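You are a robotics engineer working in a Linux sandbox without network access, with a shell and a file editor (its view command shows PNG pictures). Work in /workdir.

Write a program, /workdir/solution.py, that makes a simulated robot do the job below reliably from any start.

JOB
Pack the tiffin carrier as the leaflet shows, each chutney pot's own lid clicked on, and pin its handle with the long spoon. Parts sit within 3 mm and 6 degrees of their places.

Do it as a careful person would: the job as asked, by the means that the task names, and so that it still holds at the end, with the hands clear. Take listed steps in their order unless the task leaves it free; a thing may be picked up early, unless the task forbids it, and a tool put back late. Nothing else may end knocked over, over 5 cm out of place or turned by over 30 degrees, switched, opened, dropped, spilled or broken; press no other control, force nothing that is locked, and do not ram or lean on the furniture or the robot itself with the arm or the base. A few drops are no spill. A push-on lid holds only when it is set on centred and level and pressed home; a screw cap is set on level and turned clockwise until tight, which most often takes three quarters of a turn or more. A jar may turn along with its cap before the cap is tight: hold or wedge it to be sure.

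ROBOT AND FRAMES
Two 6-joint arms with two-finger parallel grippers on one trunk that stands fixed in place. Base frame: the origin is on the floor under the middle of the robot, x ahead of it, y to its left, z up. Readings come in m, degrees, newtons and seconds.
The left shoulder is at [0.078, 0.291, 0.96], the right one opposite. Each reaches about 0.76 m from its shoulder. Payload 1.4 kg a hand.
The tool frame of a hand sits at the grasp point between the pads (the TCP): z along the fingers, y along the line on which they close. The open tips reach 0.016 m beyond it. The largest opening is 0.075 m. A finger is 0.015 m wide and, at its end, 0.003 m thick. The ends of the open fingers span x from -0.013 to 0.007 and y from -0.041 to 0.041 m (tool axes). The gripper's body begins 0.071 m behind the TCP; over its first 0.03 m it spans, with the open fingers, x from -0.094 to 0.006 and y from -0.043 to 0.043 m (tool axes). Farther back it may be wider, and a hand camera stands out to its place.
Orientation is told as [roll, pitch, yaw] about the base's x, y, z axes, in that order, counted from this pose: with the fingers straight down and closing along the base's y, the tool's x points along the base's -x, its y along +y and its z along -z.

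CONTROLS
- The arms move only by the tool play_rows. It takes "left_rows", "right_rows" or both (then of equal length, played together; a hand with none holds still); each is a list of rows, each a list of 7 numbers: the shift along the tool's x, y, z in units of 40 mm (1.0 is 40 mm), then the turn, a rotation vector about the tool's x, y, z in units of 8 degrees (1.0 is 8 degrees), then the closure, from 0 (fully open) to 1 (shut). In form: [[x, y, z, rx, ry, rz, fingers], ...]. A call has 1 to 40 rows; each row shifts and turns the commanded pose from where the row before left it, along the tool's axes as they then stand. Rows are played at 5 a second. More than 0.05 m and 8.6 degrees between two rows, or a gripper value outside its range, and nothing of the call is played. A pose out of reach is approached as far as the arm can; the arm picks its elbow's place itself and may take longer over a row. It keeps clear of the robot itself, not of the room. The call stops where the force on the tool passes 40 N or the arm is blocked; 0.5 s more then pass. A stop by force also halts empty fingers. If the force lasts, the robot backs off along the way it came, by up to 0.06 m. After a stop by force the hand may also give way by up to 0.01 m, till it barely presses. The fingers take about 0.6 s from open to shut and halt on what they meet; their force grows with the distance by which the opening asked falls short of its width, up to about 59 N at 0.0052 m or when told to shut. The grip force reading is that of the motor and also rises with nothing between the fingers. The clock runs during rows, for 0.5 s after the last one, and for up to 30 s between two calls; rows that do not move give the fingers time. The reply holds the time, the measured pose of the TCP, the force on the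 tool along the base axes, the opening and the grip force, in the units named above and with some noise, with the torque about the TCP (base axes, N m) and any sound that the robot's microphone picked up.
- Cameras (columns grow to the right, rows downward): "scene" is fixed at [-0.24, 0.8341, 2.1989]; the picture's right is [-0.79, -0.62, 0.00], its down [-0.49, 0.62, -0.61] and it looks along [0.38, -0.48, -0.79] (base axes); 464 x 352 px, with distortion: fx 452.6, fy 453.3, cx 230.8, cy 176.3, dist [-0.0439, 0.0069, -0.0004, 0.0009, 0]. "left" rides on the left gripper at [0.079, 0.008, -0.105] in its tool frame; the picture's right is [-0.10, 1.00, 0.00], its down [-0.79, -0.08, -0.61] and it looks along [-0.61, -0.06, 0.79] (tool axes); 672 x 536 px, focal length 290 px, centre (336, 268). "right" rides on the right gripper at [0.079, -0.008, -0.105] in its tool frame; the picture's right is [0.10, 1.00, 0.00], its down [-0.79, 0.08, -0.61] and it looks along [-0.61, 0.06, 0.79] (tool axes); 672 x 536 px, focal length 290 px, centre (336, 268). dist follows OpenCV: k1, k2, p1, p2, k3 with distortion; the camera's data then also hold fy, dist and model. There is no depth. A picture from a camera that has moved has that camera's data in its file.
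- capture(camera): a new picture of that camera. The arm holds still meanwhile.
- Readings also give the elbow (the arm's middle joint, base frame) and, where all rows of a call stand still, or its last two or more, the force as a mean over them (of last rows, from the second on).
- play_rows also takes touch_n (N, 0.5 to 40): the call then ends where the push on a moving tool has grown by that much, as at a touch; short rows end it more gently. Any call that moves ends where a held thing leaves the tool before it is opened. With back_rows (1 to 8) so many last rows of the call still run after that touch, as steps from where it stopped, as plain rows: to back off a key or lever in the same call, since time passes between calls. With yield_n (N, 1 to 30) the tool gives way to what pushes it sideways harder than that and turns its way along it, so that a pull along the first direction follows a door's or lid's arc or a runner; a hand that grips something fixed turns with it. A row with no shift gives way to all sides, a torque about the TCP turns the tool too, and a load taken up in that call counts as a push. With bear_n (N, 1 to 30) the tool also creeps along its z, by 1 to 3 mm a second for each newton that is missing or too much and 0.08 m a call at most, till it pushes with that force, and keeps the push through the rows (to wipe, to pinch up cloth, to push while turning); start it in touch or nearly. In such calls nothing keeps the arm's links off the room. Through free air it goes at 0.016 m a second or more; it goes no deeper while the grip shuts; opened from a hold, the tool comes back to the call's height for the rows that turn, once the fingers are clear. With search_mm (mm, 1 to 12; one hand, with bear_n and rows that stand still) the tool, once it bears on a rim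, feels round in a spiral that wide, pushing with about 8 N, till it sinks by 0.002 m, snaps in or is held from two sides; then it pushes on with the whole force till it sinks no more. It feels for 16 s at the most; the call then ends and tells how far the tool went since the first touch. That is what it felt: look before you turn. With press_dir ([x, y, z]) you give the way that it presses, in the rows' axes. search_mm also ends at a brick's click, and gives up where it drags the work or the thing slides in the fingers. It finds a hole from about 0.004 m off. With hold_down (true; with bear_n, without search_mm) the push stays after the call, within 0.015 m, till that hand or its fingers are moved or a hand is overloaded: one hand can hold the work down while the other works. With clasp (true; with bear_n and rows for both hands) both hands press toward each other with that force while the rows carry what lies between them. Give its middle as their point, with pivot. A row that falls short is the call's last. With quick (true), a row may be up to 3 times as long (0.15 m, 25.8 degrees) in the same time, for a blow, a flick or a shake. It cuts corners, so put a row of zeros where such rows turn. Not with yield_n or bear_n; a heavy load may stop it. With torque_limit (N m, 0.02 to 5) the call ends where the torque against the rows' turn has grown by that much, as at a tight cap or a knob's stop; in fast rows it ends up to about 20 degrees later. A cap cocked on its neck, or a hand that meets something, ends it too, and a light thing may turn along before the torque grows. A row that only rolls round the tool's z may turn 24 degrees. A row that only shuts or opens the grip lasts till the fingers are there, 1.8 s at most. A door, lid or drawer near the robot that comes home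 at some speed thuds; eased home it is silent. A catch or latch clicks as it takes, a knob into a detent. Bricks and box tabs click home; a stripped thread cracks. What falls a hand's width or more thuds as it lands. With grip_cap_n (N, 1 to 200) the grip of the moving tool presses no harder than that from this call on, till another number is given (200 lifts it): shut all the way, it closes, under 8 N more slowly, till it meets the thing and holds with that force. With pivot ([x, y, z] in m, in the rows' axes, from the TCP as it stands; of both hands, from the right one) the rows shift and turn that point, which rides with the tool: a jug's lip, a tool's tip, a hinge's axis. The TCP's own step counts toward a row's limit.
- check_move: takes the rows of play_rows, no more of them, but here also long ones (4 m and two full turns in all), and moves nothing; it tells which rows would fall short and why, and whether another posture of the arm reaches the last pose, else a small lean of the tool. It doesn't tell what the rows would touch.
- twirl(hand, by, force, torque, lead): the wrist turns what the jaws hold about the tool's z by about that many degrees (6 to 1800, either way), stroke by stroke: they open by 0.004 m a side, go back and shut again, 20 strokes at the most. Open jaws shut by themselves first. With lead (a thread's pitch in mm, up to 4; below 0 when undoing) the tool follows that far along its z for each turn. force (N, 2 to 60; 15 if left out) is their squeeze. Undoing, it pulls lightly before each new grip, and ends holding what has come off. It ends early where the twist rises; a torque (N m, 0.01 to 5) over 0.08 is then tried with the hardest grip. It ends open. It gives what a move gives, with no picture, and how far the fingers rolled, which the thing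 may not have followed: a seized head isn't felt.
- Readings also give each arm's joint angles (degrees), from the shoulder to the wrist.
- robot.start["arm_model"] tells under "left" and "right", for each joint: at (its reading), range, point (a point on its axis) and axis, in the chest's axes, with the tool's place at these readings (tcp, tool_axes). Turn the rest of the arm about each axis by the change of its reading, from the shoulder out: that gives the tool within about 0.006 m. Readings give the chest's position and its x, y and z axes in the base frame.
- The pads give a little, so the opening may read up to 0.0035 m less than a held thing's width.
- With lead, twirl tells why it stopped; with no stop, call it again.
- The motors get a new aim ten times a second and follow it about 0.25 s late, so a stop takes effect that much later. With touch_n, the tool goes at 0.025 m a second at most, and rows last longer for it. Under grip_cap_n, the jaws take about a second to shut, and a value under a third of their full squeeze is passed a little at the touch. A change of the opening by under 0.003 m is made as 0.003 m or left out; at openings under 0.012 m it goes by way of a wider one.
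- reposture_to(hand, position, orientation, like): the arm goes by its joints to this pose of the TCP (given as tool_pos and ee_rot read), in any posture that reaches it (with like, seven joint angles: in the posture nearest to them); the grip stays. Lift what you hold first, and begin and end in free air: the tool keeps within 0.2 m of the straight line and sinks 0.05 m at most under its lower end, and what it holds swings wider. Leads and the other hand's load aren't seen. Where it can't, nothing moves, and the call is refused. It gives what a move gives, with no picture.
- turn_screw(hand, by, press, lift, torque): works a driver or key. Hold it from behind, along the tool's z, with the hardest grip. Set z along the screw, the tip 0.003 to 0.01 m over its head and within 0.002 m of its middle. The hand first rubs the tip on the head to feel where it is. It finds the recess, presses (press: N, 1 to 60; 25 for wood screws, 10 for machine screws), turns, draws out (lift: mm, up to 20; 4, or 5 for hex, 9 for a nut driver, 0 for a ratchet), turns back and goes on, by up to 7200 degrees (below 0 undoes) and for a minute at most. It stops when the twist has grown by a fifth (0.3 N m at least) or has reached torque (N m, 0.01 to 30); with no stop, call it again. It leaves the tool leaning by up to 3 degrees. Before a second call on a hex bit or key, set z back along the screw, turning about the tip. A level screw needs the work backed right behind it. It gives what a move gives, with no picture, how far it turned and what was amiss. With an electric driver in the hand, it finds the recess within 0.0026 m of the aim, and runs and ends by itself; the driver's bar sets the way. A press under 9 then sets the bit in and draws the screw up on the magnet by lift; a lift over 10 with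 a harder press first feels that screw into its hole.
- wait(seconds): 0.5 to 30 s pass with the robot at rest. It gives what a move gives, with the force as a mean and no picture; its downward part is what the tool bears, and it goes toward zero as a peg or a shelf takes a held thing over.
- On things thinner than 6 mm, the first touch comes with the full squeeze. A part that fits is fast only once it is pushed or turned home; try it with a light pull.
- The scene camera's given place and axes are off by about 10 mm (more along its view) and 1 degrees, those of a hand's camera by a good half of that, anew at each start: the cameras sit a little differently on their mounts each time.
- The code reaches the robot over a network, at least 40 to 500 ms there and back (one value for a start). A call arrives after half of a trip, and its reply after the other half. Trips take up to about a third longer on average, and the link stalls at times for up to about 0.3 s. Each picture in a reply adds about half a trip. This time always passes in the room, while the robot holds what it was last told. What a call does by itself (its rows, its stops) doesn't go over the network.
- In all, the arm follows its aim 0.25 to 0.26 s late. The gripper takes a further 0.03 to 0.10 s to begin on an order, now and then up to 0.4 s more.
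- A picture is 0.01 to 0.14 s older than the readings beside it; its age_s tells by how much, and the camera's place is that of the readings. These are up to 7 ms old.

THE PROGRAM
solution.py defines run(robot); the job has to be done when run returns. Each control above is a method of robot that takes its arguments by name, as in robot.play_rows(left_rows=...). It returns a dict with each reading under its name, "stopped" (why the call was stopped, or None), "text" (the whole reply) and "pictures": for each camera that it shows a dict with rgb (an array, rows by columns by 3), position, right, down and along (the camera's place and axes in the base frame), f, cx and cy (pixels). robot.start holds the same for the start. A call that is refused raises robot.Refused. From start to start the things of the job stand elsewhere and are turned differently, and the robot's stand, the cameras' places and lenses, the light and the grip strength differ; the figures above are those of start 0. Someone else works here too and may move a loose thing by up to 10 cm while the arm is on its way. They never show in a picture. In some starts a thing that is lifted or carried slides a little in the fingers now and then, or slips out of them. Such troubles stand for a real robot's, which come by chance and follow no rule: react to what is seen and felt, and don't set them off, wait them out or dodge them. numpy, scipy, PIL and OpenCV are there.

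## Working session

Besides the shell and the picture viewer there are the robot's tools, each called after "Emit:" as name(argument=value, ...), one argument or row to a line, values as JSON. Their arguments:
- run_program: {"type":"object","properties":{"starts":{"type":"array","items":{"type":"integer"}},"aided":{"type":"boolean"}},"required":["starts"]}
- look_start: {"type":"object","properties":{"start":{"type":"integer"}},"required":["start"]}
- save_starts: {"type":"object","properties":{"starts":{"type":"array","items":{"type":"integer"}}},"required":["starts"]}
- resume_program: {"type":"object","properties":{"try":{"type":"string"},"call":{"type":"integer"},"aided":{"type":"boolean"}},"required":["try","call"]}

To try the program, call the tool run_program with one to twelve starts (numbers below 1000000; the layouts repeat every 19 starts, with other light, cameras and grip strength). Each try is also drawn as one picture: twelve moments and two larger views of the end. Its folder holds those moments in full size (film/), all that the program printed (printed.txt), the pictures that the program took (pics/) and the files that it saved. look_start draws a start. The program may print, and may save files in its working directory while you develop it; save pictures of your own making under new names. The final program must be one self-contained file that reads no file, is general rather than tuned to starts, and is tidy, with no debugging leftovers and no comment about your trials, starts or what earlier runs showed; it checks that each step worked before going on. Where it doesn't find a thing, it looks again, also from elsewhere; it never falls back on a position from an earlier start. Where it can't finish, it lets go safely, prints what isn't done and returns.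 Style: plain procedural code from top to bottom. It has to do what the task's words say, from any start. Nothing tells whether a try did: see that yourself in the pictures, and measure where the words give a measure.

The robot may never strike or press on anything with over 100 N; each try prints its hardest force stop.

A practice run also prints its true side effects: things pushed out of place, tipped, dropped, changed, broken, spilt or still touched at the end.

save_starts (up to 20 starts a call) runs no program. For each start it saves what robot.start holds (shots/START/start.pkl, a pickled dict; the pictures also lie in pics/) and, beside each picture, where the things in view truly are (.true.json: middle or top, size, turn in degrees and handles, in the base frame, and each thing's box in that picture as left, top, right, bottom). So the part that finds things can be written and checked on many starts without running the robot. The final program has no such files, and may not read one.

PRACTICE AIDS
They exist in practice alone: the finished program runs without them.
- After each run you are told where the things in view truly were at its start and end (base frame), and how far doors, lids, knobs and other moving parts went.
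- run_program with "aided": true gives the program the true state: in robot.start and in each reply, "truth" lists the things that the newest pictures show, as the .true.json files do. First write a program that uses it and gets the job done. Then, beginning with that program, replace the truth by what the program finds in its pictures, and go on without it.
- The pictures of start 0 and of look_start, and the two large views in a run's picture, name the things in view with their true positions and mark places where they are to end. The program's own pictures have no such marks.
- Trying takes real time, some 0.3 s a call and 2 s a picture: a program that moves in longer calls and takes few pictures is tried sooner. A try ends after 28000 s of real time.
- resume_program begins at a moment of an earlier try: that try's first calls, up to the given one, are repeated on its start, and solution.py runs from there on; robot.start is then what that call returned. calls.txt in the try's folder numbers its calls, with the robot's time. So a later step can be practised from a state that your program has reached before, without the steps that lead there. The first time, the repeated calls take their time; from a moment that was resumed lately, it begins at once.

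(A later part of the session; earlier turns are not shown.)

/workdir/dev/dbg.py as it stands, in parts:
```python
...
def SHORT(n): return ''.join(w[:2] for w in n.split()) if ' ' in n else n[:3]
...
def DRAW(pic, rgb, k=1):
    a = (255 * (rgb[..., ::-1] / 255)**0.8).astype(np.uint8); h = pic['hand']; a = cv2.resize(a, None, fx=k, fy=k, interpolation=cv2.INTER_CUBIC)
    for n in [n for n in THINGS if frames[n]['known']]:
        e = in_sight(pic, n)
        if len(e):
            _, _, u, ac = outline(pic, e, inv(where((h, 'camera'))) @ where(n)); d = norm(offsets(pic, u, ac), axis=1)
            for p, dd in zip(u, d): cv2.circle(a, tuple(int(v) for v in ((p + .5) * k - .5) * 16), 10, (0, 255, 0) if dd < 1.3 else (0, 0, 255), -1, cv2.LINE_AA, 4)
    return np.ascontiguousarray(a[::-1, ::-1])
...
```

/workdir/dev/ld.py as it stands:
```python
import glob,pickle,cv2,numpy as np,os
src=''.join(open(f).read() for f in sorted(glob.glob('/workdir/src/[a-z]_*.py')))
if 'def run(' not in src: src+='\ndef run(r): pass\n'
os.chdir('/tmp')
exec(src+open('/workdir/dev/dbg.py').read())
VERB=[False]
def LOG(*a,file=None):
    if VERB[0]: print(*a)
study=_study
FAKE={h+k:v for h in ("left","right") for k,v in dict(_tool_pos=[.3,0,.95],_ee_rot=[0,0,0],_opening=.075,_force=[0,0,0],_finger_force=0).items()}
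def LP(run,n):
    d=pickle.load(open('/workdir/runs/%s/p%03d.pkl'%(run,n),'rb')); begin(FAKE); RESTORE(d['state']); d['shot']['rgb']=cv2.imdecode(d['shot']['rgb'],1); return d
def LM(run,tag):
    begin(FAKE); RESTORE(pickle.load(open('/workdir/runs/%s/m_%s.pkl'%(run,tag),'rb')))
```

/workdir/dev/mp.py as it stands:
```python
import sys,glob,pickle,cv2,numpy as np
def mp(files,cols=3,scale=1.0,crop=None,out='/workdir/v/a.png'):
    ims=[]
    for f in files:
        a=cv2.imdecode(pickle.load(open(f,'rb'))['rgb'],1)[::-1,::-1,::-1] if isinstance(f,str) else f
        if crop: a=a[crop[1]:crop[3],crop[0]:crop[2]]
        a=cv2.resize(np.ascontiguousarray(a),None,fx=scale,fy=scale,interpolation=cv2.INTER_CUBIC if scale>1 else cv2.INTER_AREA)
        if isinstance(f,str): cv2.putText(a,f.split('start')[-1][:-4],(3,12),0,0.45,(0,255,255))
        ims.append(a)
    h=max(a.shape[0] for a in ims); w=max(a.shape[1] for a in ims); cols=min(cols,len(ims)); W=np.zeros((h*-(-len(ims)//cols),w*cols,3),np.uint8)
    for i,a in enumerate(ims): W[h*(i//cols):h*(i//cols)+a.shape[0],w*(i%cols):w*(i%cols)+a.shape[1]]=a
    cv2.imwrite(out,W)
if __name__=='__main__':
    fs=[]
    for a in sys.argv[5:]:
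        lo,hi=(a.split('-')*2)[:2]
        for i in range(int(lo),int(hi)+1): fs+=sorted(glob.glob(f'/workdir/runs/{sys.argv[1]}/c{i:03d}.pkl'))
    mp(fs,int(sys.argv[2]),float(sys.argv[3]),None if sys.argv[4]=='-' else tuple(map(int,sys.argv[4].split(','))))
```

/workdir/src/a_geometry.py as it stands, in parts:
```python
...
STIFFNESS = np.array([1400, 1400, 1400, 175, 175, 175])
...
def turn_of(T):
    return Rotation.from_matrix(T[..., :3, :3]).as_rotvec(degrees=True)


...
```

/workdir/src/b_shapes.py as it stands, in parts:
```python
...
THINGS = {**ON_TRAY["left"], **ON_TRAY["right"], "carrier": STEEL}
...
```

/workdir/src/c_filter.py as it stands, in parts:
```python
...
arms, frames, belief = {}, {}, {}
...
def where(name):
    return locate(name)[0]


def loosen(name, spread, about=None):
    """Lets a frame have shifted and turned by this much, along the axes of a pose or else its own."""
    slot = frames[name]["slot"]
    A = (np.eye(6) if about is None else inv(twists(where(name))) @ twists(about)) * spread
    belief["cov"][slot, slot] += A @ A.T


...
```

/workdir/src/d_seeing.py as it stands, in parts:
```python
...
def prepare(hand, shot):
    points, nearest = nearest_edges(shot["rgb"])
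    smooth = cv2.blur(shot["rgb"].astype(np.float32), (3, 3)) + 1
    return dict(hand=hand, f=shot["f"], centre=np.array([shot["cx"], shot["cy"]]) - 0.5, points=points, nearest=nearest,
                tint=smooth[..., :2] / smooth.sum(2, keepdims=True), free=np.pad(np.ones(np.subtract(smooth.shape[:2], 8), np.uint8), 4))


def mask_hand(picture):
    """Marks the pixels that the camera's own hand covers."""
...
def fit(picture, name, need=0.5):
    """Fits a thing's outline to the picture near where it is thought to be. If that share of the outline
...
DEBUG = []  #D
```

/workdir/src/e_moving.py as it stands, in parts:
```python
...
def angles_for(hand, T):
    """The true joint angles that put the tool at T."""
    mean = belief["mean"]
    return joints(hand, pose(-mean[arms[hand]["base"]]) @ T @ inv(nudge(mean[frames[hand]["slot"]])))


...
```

View /workdir/v/a.png

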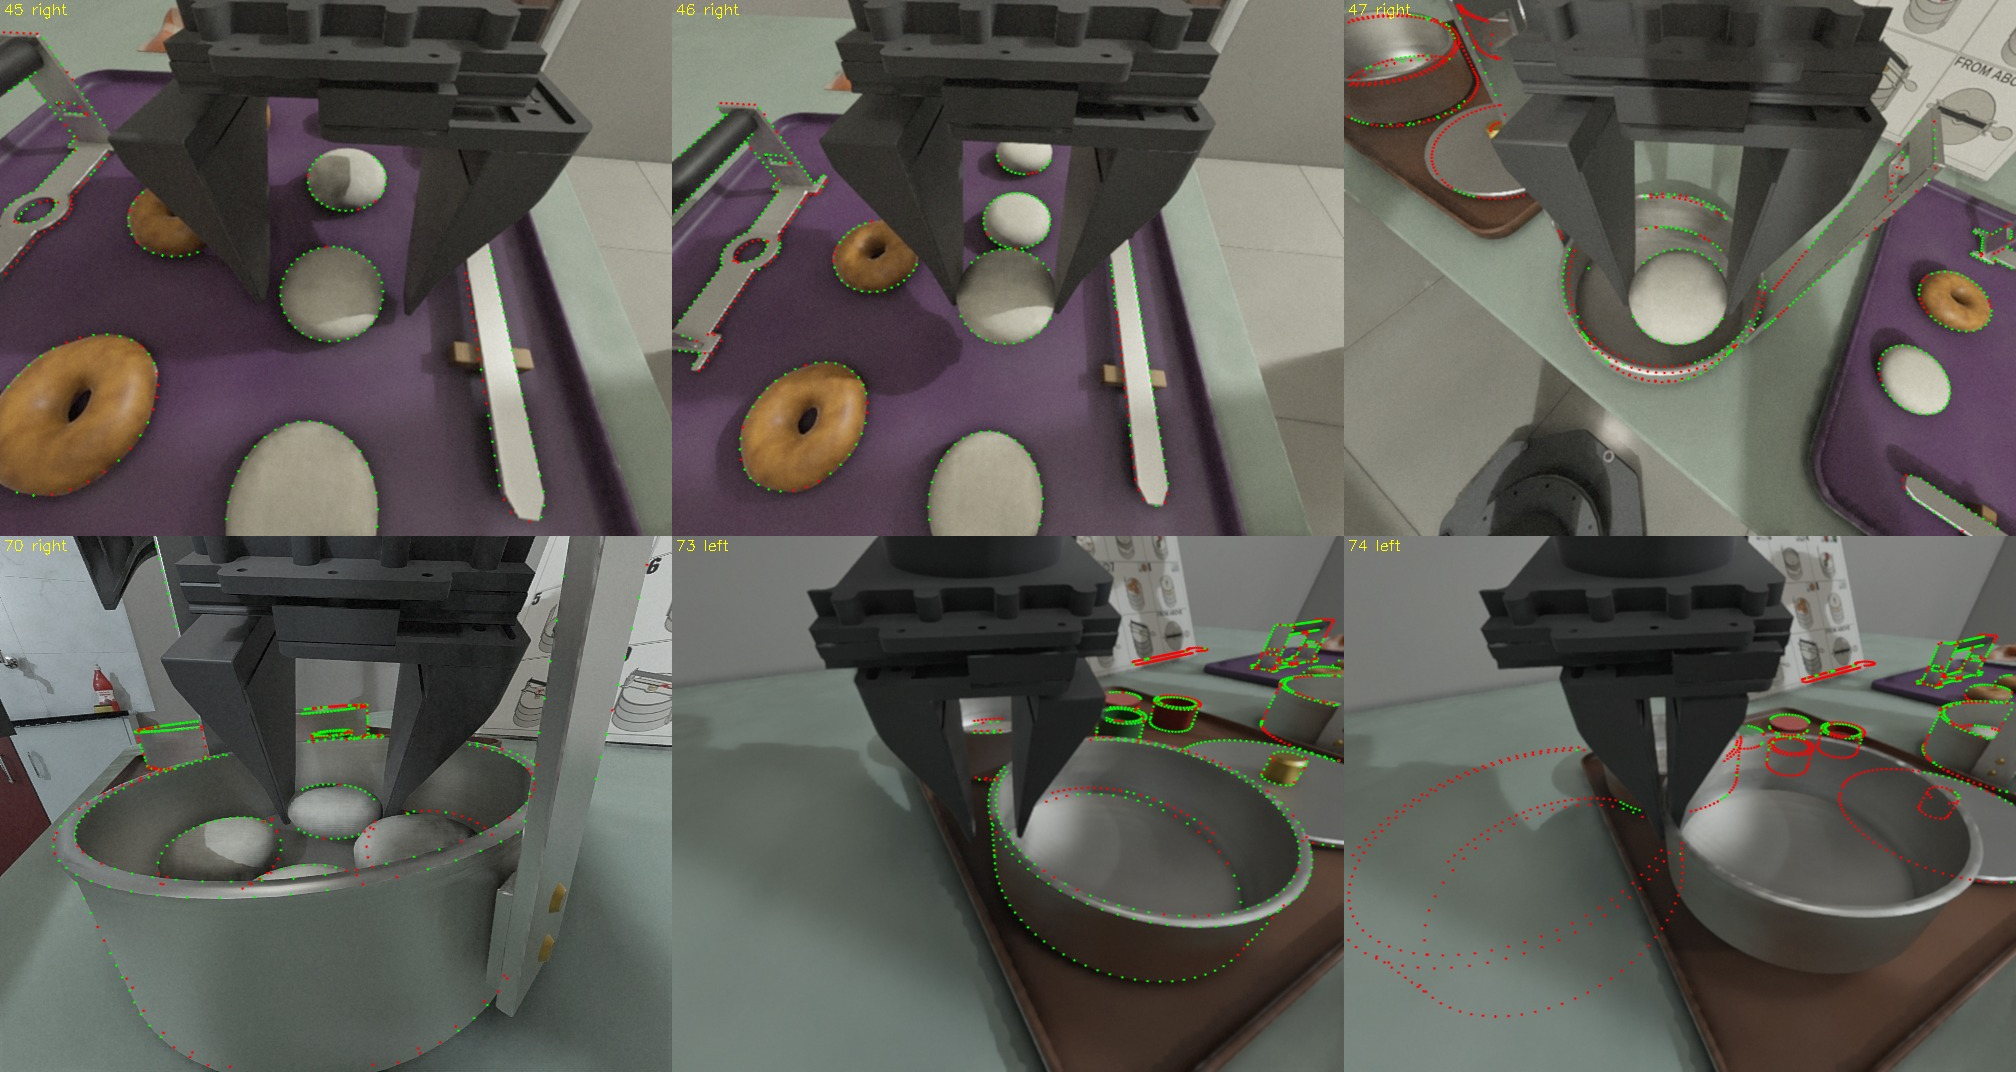

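```bash
cd /workdir/dev; cat > t7.py <<'EOF'
from mp import mp
from ld import *
import sys
def check(run,n,draw=False):
    d=LP(run,n); h=d['hand']; T0=where(h); pic=prepare(h,d['shot']); mask_hand(pic); DEBUG.clear()
    names=[m for m in THINGS if frames[m]['known'] and frames[m]['on'] is None and norm((where(m)-T0)[:3,3])<400]
    belief['cov'][:]=0
    for m in names: loosen(m,[.3,.3,.1,.1,.1,.2])
    for it in range(3):
        loosen(h,[3,3,3,1,1,1]); DEBUG.clear()
        for m in sorted(names,key=lambda m:frames[m]['kind'] in('carrier','tier','handle','spoon')): fit(pic,m,0.45)
    D=inv(T0)@where(h); print(n,h,arms[h]['q'].round(),D[:3,3].round(1),turn_of(D),'dq',angles_for(h,T0@D@D)-angles_for(h,T0@D),' '.join('%s:%s'%(SHORT(a[0]),a[1]) for a in DEBUG)[-70:])
    return DRAW(pic,d['shot']['rgb'])
ims=[check('013_start0',n) for n in range(44,48)]
for n in range(44,72): check('013_start15',n)
mp(ims[-1:],1)
EOF
python3 t7.py
```

```text
44 right [-3. 41. 92. 50. 85. 81.] [-1.3 -0.6 -0.5] [-0.1   0.09  0.09] dq [-0.23 -0.2   0.29 -0.16 -0.11 -0.14] .85 seva:0.74 fiid:0.92 seid:0.97 thid:0.89 foid:0.83 spo:0.68 han:0.7
45 right [-3. 46. 94. 45. 85. 81.] [-0.3 -0.7  0.4] [ 0.23 -0.23 -0.01] dq [ 0.05  0.07 -0.08  0.21  0.25  0.02] fiva:0.88 seva:0.68 fiid:0.88 seid:0.93 thid:0.78 spo:0.67 han:0.61
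46 right [-3. 41. 93. 51. 85. 82.] [-0.2 -0.1 -0.2] [-0.05 -0.08  0.09] dq [ 0.   -0.1   0.1  -0.07  0.07  0.09] fiva:0.83 seva:0.69 seid:0.94 thid:0.85 foid:0.72 spo:0.72 han:0.69
47 right [41. 62. 44. 88. 94.  9.] [-1.2 -2.3  3.1] [0.35 0.   0.36] dq [-0.23  0.26  0.21 -0.42  0.38  0.14] lid:0.86 seva:0.82 seid:0.9 spo:0.9 han:0.63 car:0.71
44 right [ 7. 41. 92. 52. 88.  9.] [-0.9 -0.7  0.5] [ 0.23 -0.08  0.13] dq [-0.03  0.15 -0.15 -0.06  0.24  0.1 ] .89 seva:0.86 thva:0.9 fiid:0.96 seid:0.95 foid:0.92 han:0.68 car:0.72
45 right [ 7. 46. 94. 47. 87.  9.] [0.3 0.2 0.8] [0.06 0.09 0.08] dq [ 0.04  0.13  0.01 -0.05  0.05  0.12] 83 fiva:0.83 seva:0.84 fiid:0.95 seid:0.93 foid:0.93 han:0.82 car:0.71
46 right [ 7. 41. 92. 52. 87.  9.] [-0.8 -1.1  0.7] [ 0.02 -0.15  0.03] dq [-0.15  0.06  0.03 -0.24  0.05 -0.12] 89 fiva:0.87 seva:0.88 thva:0.86 seid:0.93 foid:0.93 han:0.73 car:0.77
47 right [36. 51. 65. 77. 94.  8.] [-0.1 -0.   2.9] [ 0.56 -0.12  0.2 ] dq [ 0.14 -0.03  0.72 -0.74  0.53  0.33] lid:0.84 fiva:0.85 seid:0.87 fiti:0.66 spo:0.77 car:0.69
48 right [35. 55. 73. 66. 95.  3.] [-0.1  0.1  0.8] [ 0.48 -0.57  0.14] dq [ 0.17 -0.53  1.04 -1.06  0.45  0.24] lid:0.87 fiva:0.74 spo:0.69 car:0.72
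49 right [35. 56. 74. 63. 94.  3.] [ 0.1 -0.8 -0.2] [ 0.72 -0.49  0.17] dq [ 0.16 -0.54  0.85 -0.78  0.69  0.26] lid:0.88 spo:0.76 car:0.72
50 right [34. 54. 55. 84. 92. 13.] [-0.5  0.1  0.7] [ 0.34 -0.29  0.2 ] dq [ 0.12 -0.15  0.37 -0.43  0.37  0.3 ] :0.87 fiva:0.9 seid:0.95 fiti:0.73 seti:0.57 spo:0.64 han:0.7 car:0.74
51 right [ -1.  30. 110.  39.  84. -62.] [0.5 1.  0.7] [ 0.25 -0.42  0.03] dq [-0.13 -0.42  0.84 -0.81 -0.27 -0.07] fiva:0.93 seva:0.76 seid:0.96 foid:0.96 spo:0.65 han:0.67 car:0.7
52 right [ -1.  34. 112.  32.  83. -62.] [-0.1  0.2  0.7] [ 0.69 -0.57  0.13] dq [-0.07 -0.51  1.08 -1.44 -0.22  0.13] seva:0.75 seid:0.91 foid:0.94 spo:0.78 han:0.47
53 right [ -1.  30. 111.  39.  83. -62.] [ 0.6 -0.1 -0.5] [-0.68 -0.97  0.1 ] dq [-0.66  0.03 -0.31  0.54 -1.19 -0.58] seva:0.77 foid:0.95 spo:0.66 han:0.58
54 right [ 34.  37.  85.  66.  88. 102.] [-2.1 -0.   1.9] [ 0.03 -0.53  0.14] dq [-0.07  0.08  0.23 -0.18  0.53  0.07] repo:0.9 reca:0.98 lid:0.95 fiva:0.81 car:0.69
55 right [34. 44. 89. 54. 89. 93.] [-0.5 -1.2  0.8] [ 0.05 -0.09 -0.08] dq [-0.03 -0.13  0.42 -0.23  0.09 -0.11] repo:0.81 lid:0.89 car:0.65
56 right [34. 46. 90. 51. 89. 92.] [-0.4  0.   0.9] [-0.19 -0.27  0.01] dq [ 0.05 -0.09  0.33 -0.42  0.26  0.05] repo:0.85 lid:0.86 car:0.65
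57 right [ 35.  35.  88.  65.  87. 104.] [ 1.  -1.   1.1] [ 0.03 -0.62 -0.  ] dq [0.42 0.   0.15 0.   0.55 0.41] repo:0.89 reca:0.96 lid:0.88 fiva:0.49 car:0.71
58 right [-17.  28. 118.  20. 125.  69.] [ 0.8  0.4 -0.2] [-0.37  1.24 -0.07] dq [-0.44 -0.15 -0.09  0.12 -1.4  -0.48] thva:0.82 thid:0.9 foid:0.88
59 right [-16.  34. 119.  13. 126.  69.] [ 1.2 -0.6 -1.8] [ 0.47 -0.27  0.12] dq [ 0.46  0.03 -0.23  0.98  0.54  0.95] thva:0.78 thid:0.64 foid:0.65
60 right [-17.  29. 118.  19. 126.  69.] [ 0.5 -0.3  0.5] [-0.05  0.83  0.03] dq [-0.37  0.01 -0.13  0.21 -0.88 -0.19] thva:0.81 foid:0.86
61 right [ 40.  25. 112.  17. 120.  40.] [ 1.3 -0.1  0. ] [ 0.15 -0.18 -0.42] dq [ 0.23  0.05  0.23 -0.2   0.33 -0.21] :0.84 grca:0.9 reca:0.94 fiva:0.89 seva:0.79 spo:0.5 han:0.71 car:0.68
62 right [ 38.  34. 112.  12. 117.  42.] [ 0.2 -0.3  0.3] [ 0.03 -0.25 -0.09] dq [ 0.06 -0.02  0.25 -0.41  0.2  -0.14] repo:0.75 grca:0.89 fiva:0.85 seva:0.8 spo:0.54 han:0.7 car:0.63
63 right [ 38.  37. 112.  11. 117.  42.] [ 0.6 -0.4  1.5] [ 0.71  0.93 -0.43] dq [-0.13  0.82 -1.46  1.91 -0.09  0.07] repo:0.0 fiva:0.87 seva:0.82 spo:0.53 han:0.67 car:0.43
64 right [ 39.  27. 106.  26. 116.  40.] [ 0.9  0.9 -0.3] [ 0.06 -0.12 -0.11] dq [ 0.25  0.04  0.06 -0.04  0.21  0.12] 0.86 grca:0.85 reca:0.96 fiva:0.86 seva:0.83 spo:0.5 han:0.73 car:0.72
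65 right [-27.  25. 122.  21.  55. -65.] [ 0.2  0.4 -0.4] [-0.12 -0.46  0.08] dq [-0.28 -0.03  0.12  0.01 -0.53 -0.2 ] fiva:0.87 seva:0.78 thva:0.83 foid:0.94 spo:0.4 han:0.64 car:0.72
66 right [-27.  30. 124.  14.  55. -65.] [-0.2 -0.4  0.3] [ 0.05 -0.28 -0.07] dq [-0.08  0.06  0.04 -0.22 -0.26 -0.07] fiva:0.94 seva:0.82 thva:0.77 foid:0.72 spo:0.46 han:0.75 car:0.73
67 right [-27.  24. 122.  22.  55. -65.] [ 0.8 -0.4  2. ] [ 0.15 -0.89 -0.3 ] dq [-0.31  0.27  0.54 -1.18 -0.83 -0.35] fiva:0.83 seva:0.81 thva:0.79 spo:0.6 han:0.58 car:0.63
68 right [ 30.  28. 105.  20.  70. -12.] [ 0.7 -1.  -0.3] [ 0.58  0.29 -0.22] dq [ 0.12 -0.06  0.01  0.16  0.69 -0.15] repo:0.66 reca:0.97 lid:0.86 fiti:0.79 seti:0.77 car:0.65
69 right [ 28.  36. 107.  15.  67. -15.] [ 0.6 -0.7 -0.4] [ 0.11  0.07 -0.09] dq [-0.07 -0.05  0.06  0.04  0.1  -0.17] grpo:0.72 repo:0.79 lid:0.84 fiti:0.71 seti:0.77 car:0.66
70 right [ 29.  37. 110.   7.  68. -16.] [ 0.5 -0.9  0.2] [ 0.39  0.   -0.16] dq [ 0.03 -0.03  0.19 -0.3   0.38 -0.09] grpo:0.73 fiti:0.76 seti:0.58 car:0.62
71 right [ 31.  27. 105.  19.  74.  -4.] [ 0.3  0.2 -0.2] [ 0.29  0.02 -0.14] dq [ 0.15 -0.13  0.15 -0.08  0.36  0.  ] 0.89 grca:0.9 reca:0.98 lid:0.89 fiti:0.77 seti:0.69 spo:0.27 car:0.69
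```

View /workdir/v/a.png

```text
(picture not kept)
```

```bash
cd /workdir/dev
cat > t8.py <<'EOF'
from mp import mp
from ld import *
ims=[]
for run,n in (('013_start0',46),('013_start15',46),('013_start15',53),('013_start15',60),('013_start15',67)):
  for m in (n-1,n):
    d=LP(run,m); h=d['hand']; pic=prepare(h,d['shot']); mask_hand(pic)
    if m<n: study(h,d['shot'])
    a=DRAW(pic,d['shot']['rgb'],3); ims.append(a[230*3:360*3,268*3:400*3])
mp(ims[::2]+ims[1::2],5)
EOF
python3 t8.py
```

```text
(no output)
```

View /workdir/v/a.png

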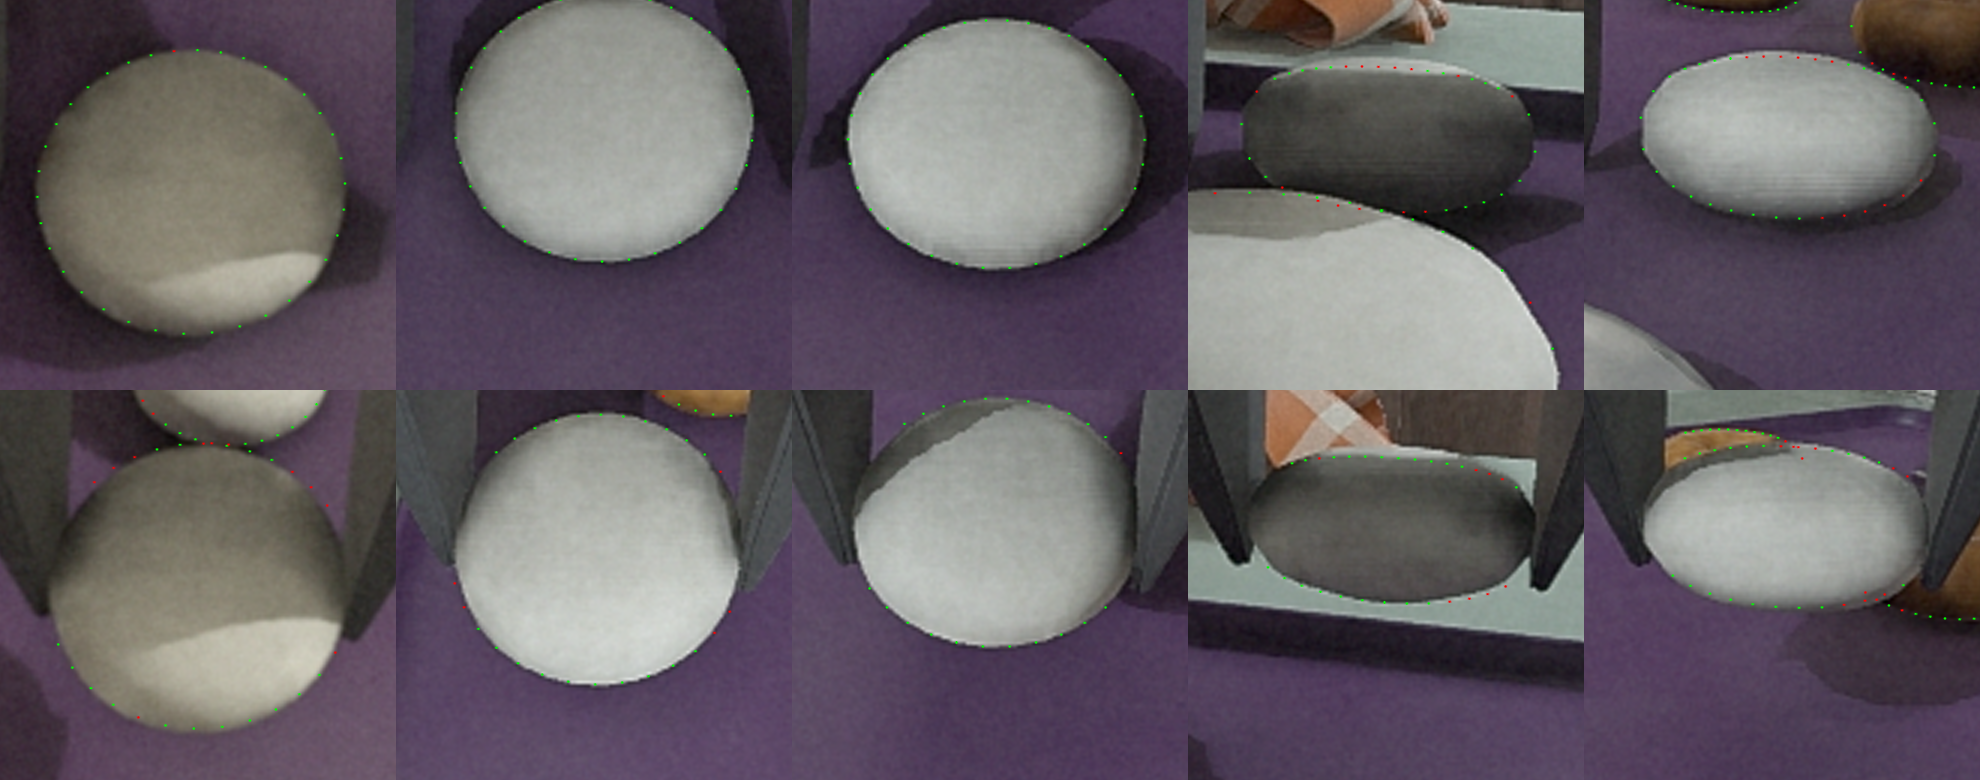

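```bash
cd /workdir; wc -l src/*.py dev/*.py
```

```text
   108 src/a_geometry.py
   107 src/b_shapes.py
   109 src/c_filter.py
   176 src/d_seeing.py
   200 src/e_moving.py
    87 src/f_survey.py
    87 src/g_planning.py
    97 src/h_job.py
    13 dev/an5.py
    11 dev/an7.py
    15 dev/an8.py
    95 dev/b_shapes_param.py
    61 dev/base0.py
    12 dev/build.py
    14 dev/cam.py
    61 dev/dbg.py
    22 dev/e1.py
    37 dev/e2.py
    30 dev/e3.py
    21 dev/e4.py
    20 dev/e5.py
    22 dev/e6.py
    42 dev/e7.py
    42 dev/e8.py
     6 dev/ed.py
    25 dev/ev.py
    48 dev/feas.py
    17 dev/fing.py
    57 dev/fing2.py
    49 dev/fit1.py
    31 dev/fit2.py
    37 dev/kin.py
    59 dev/kin2.py
    16 dev/lay.py
    14 dev/ld.py
    35 dev/leaf.py
     1 dev/ly.py
    21 dev/mont.py
    18 dev/mp.py
    48 dev/off.py
    11 dev/ov.py
    52 dev/shapefit.py
    22 dev/t1.py
    16 dev/t2.py
    13 dev/t3.py
    19 dev/t4.py
    15 dev/t5.py
    19 dev/t6.py
    16 dev/t7.py
     9 dev/t8.py
    33 dev/vis0.py
     9 dev/x1.py
    20 dev/x2.py
     5 dev/z.py
  2230 total
```

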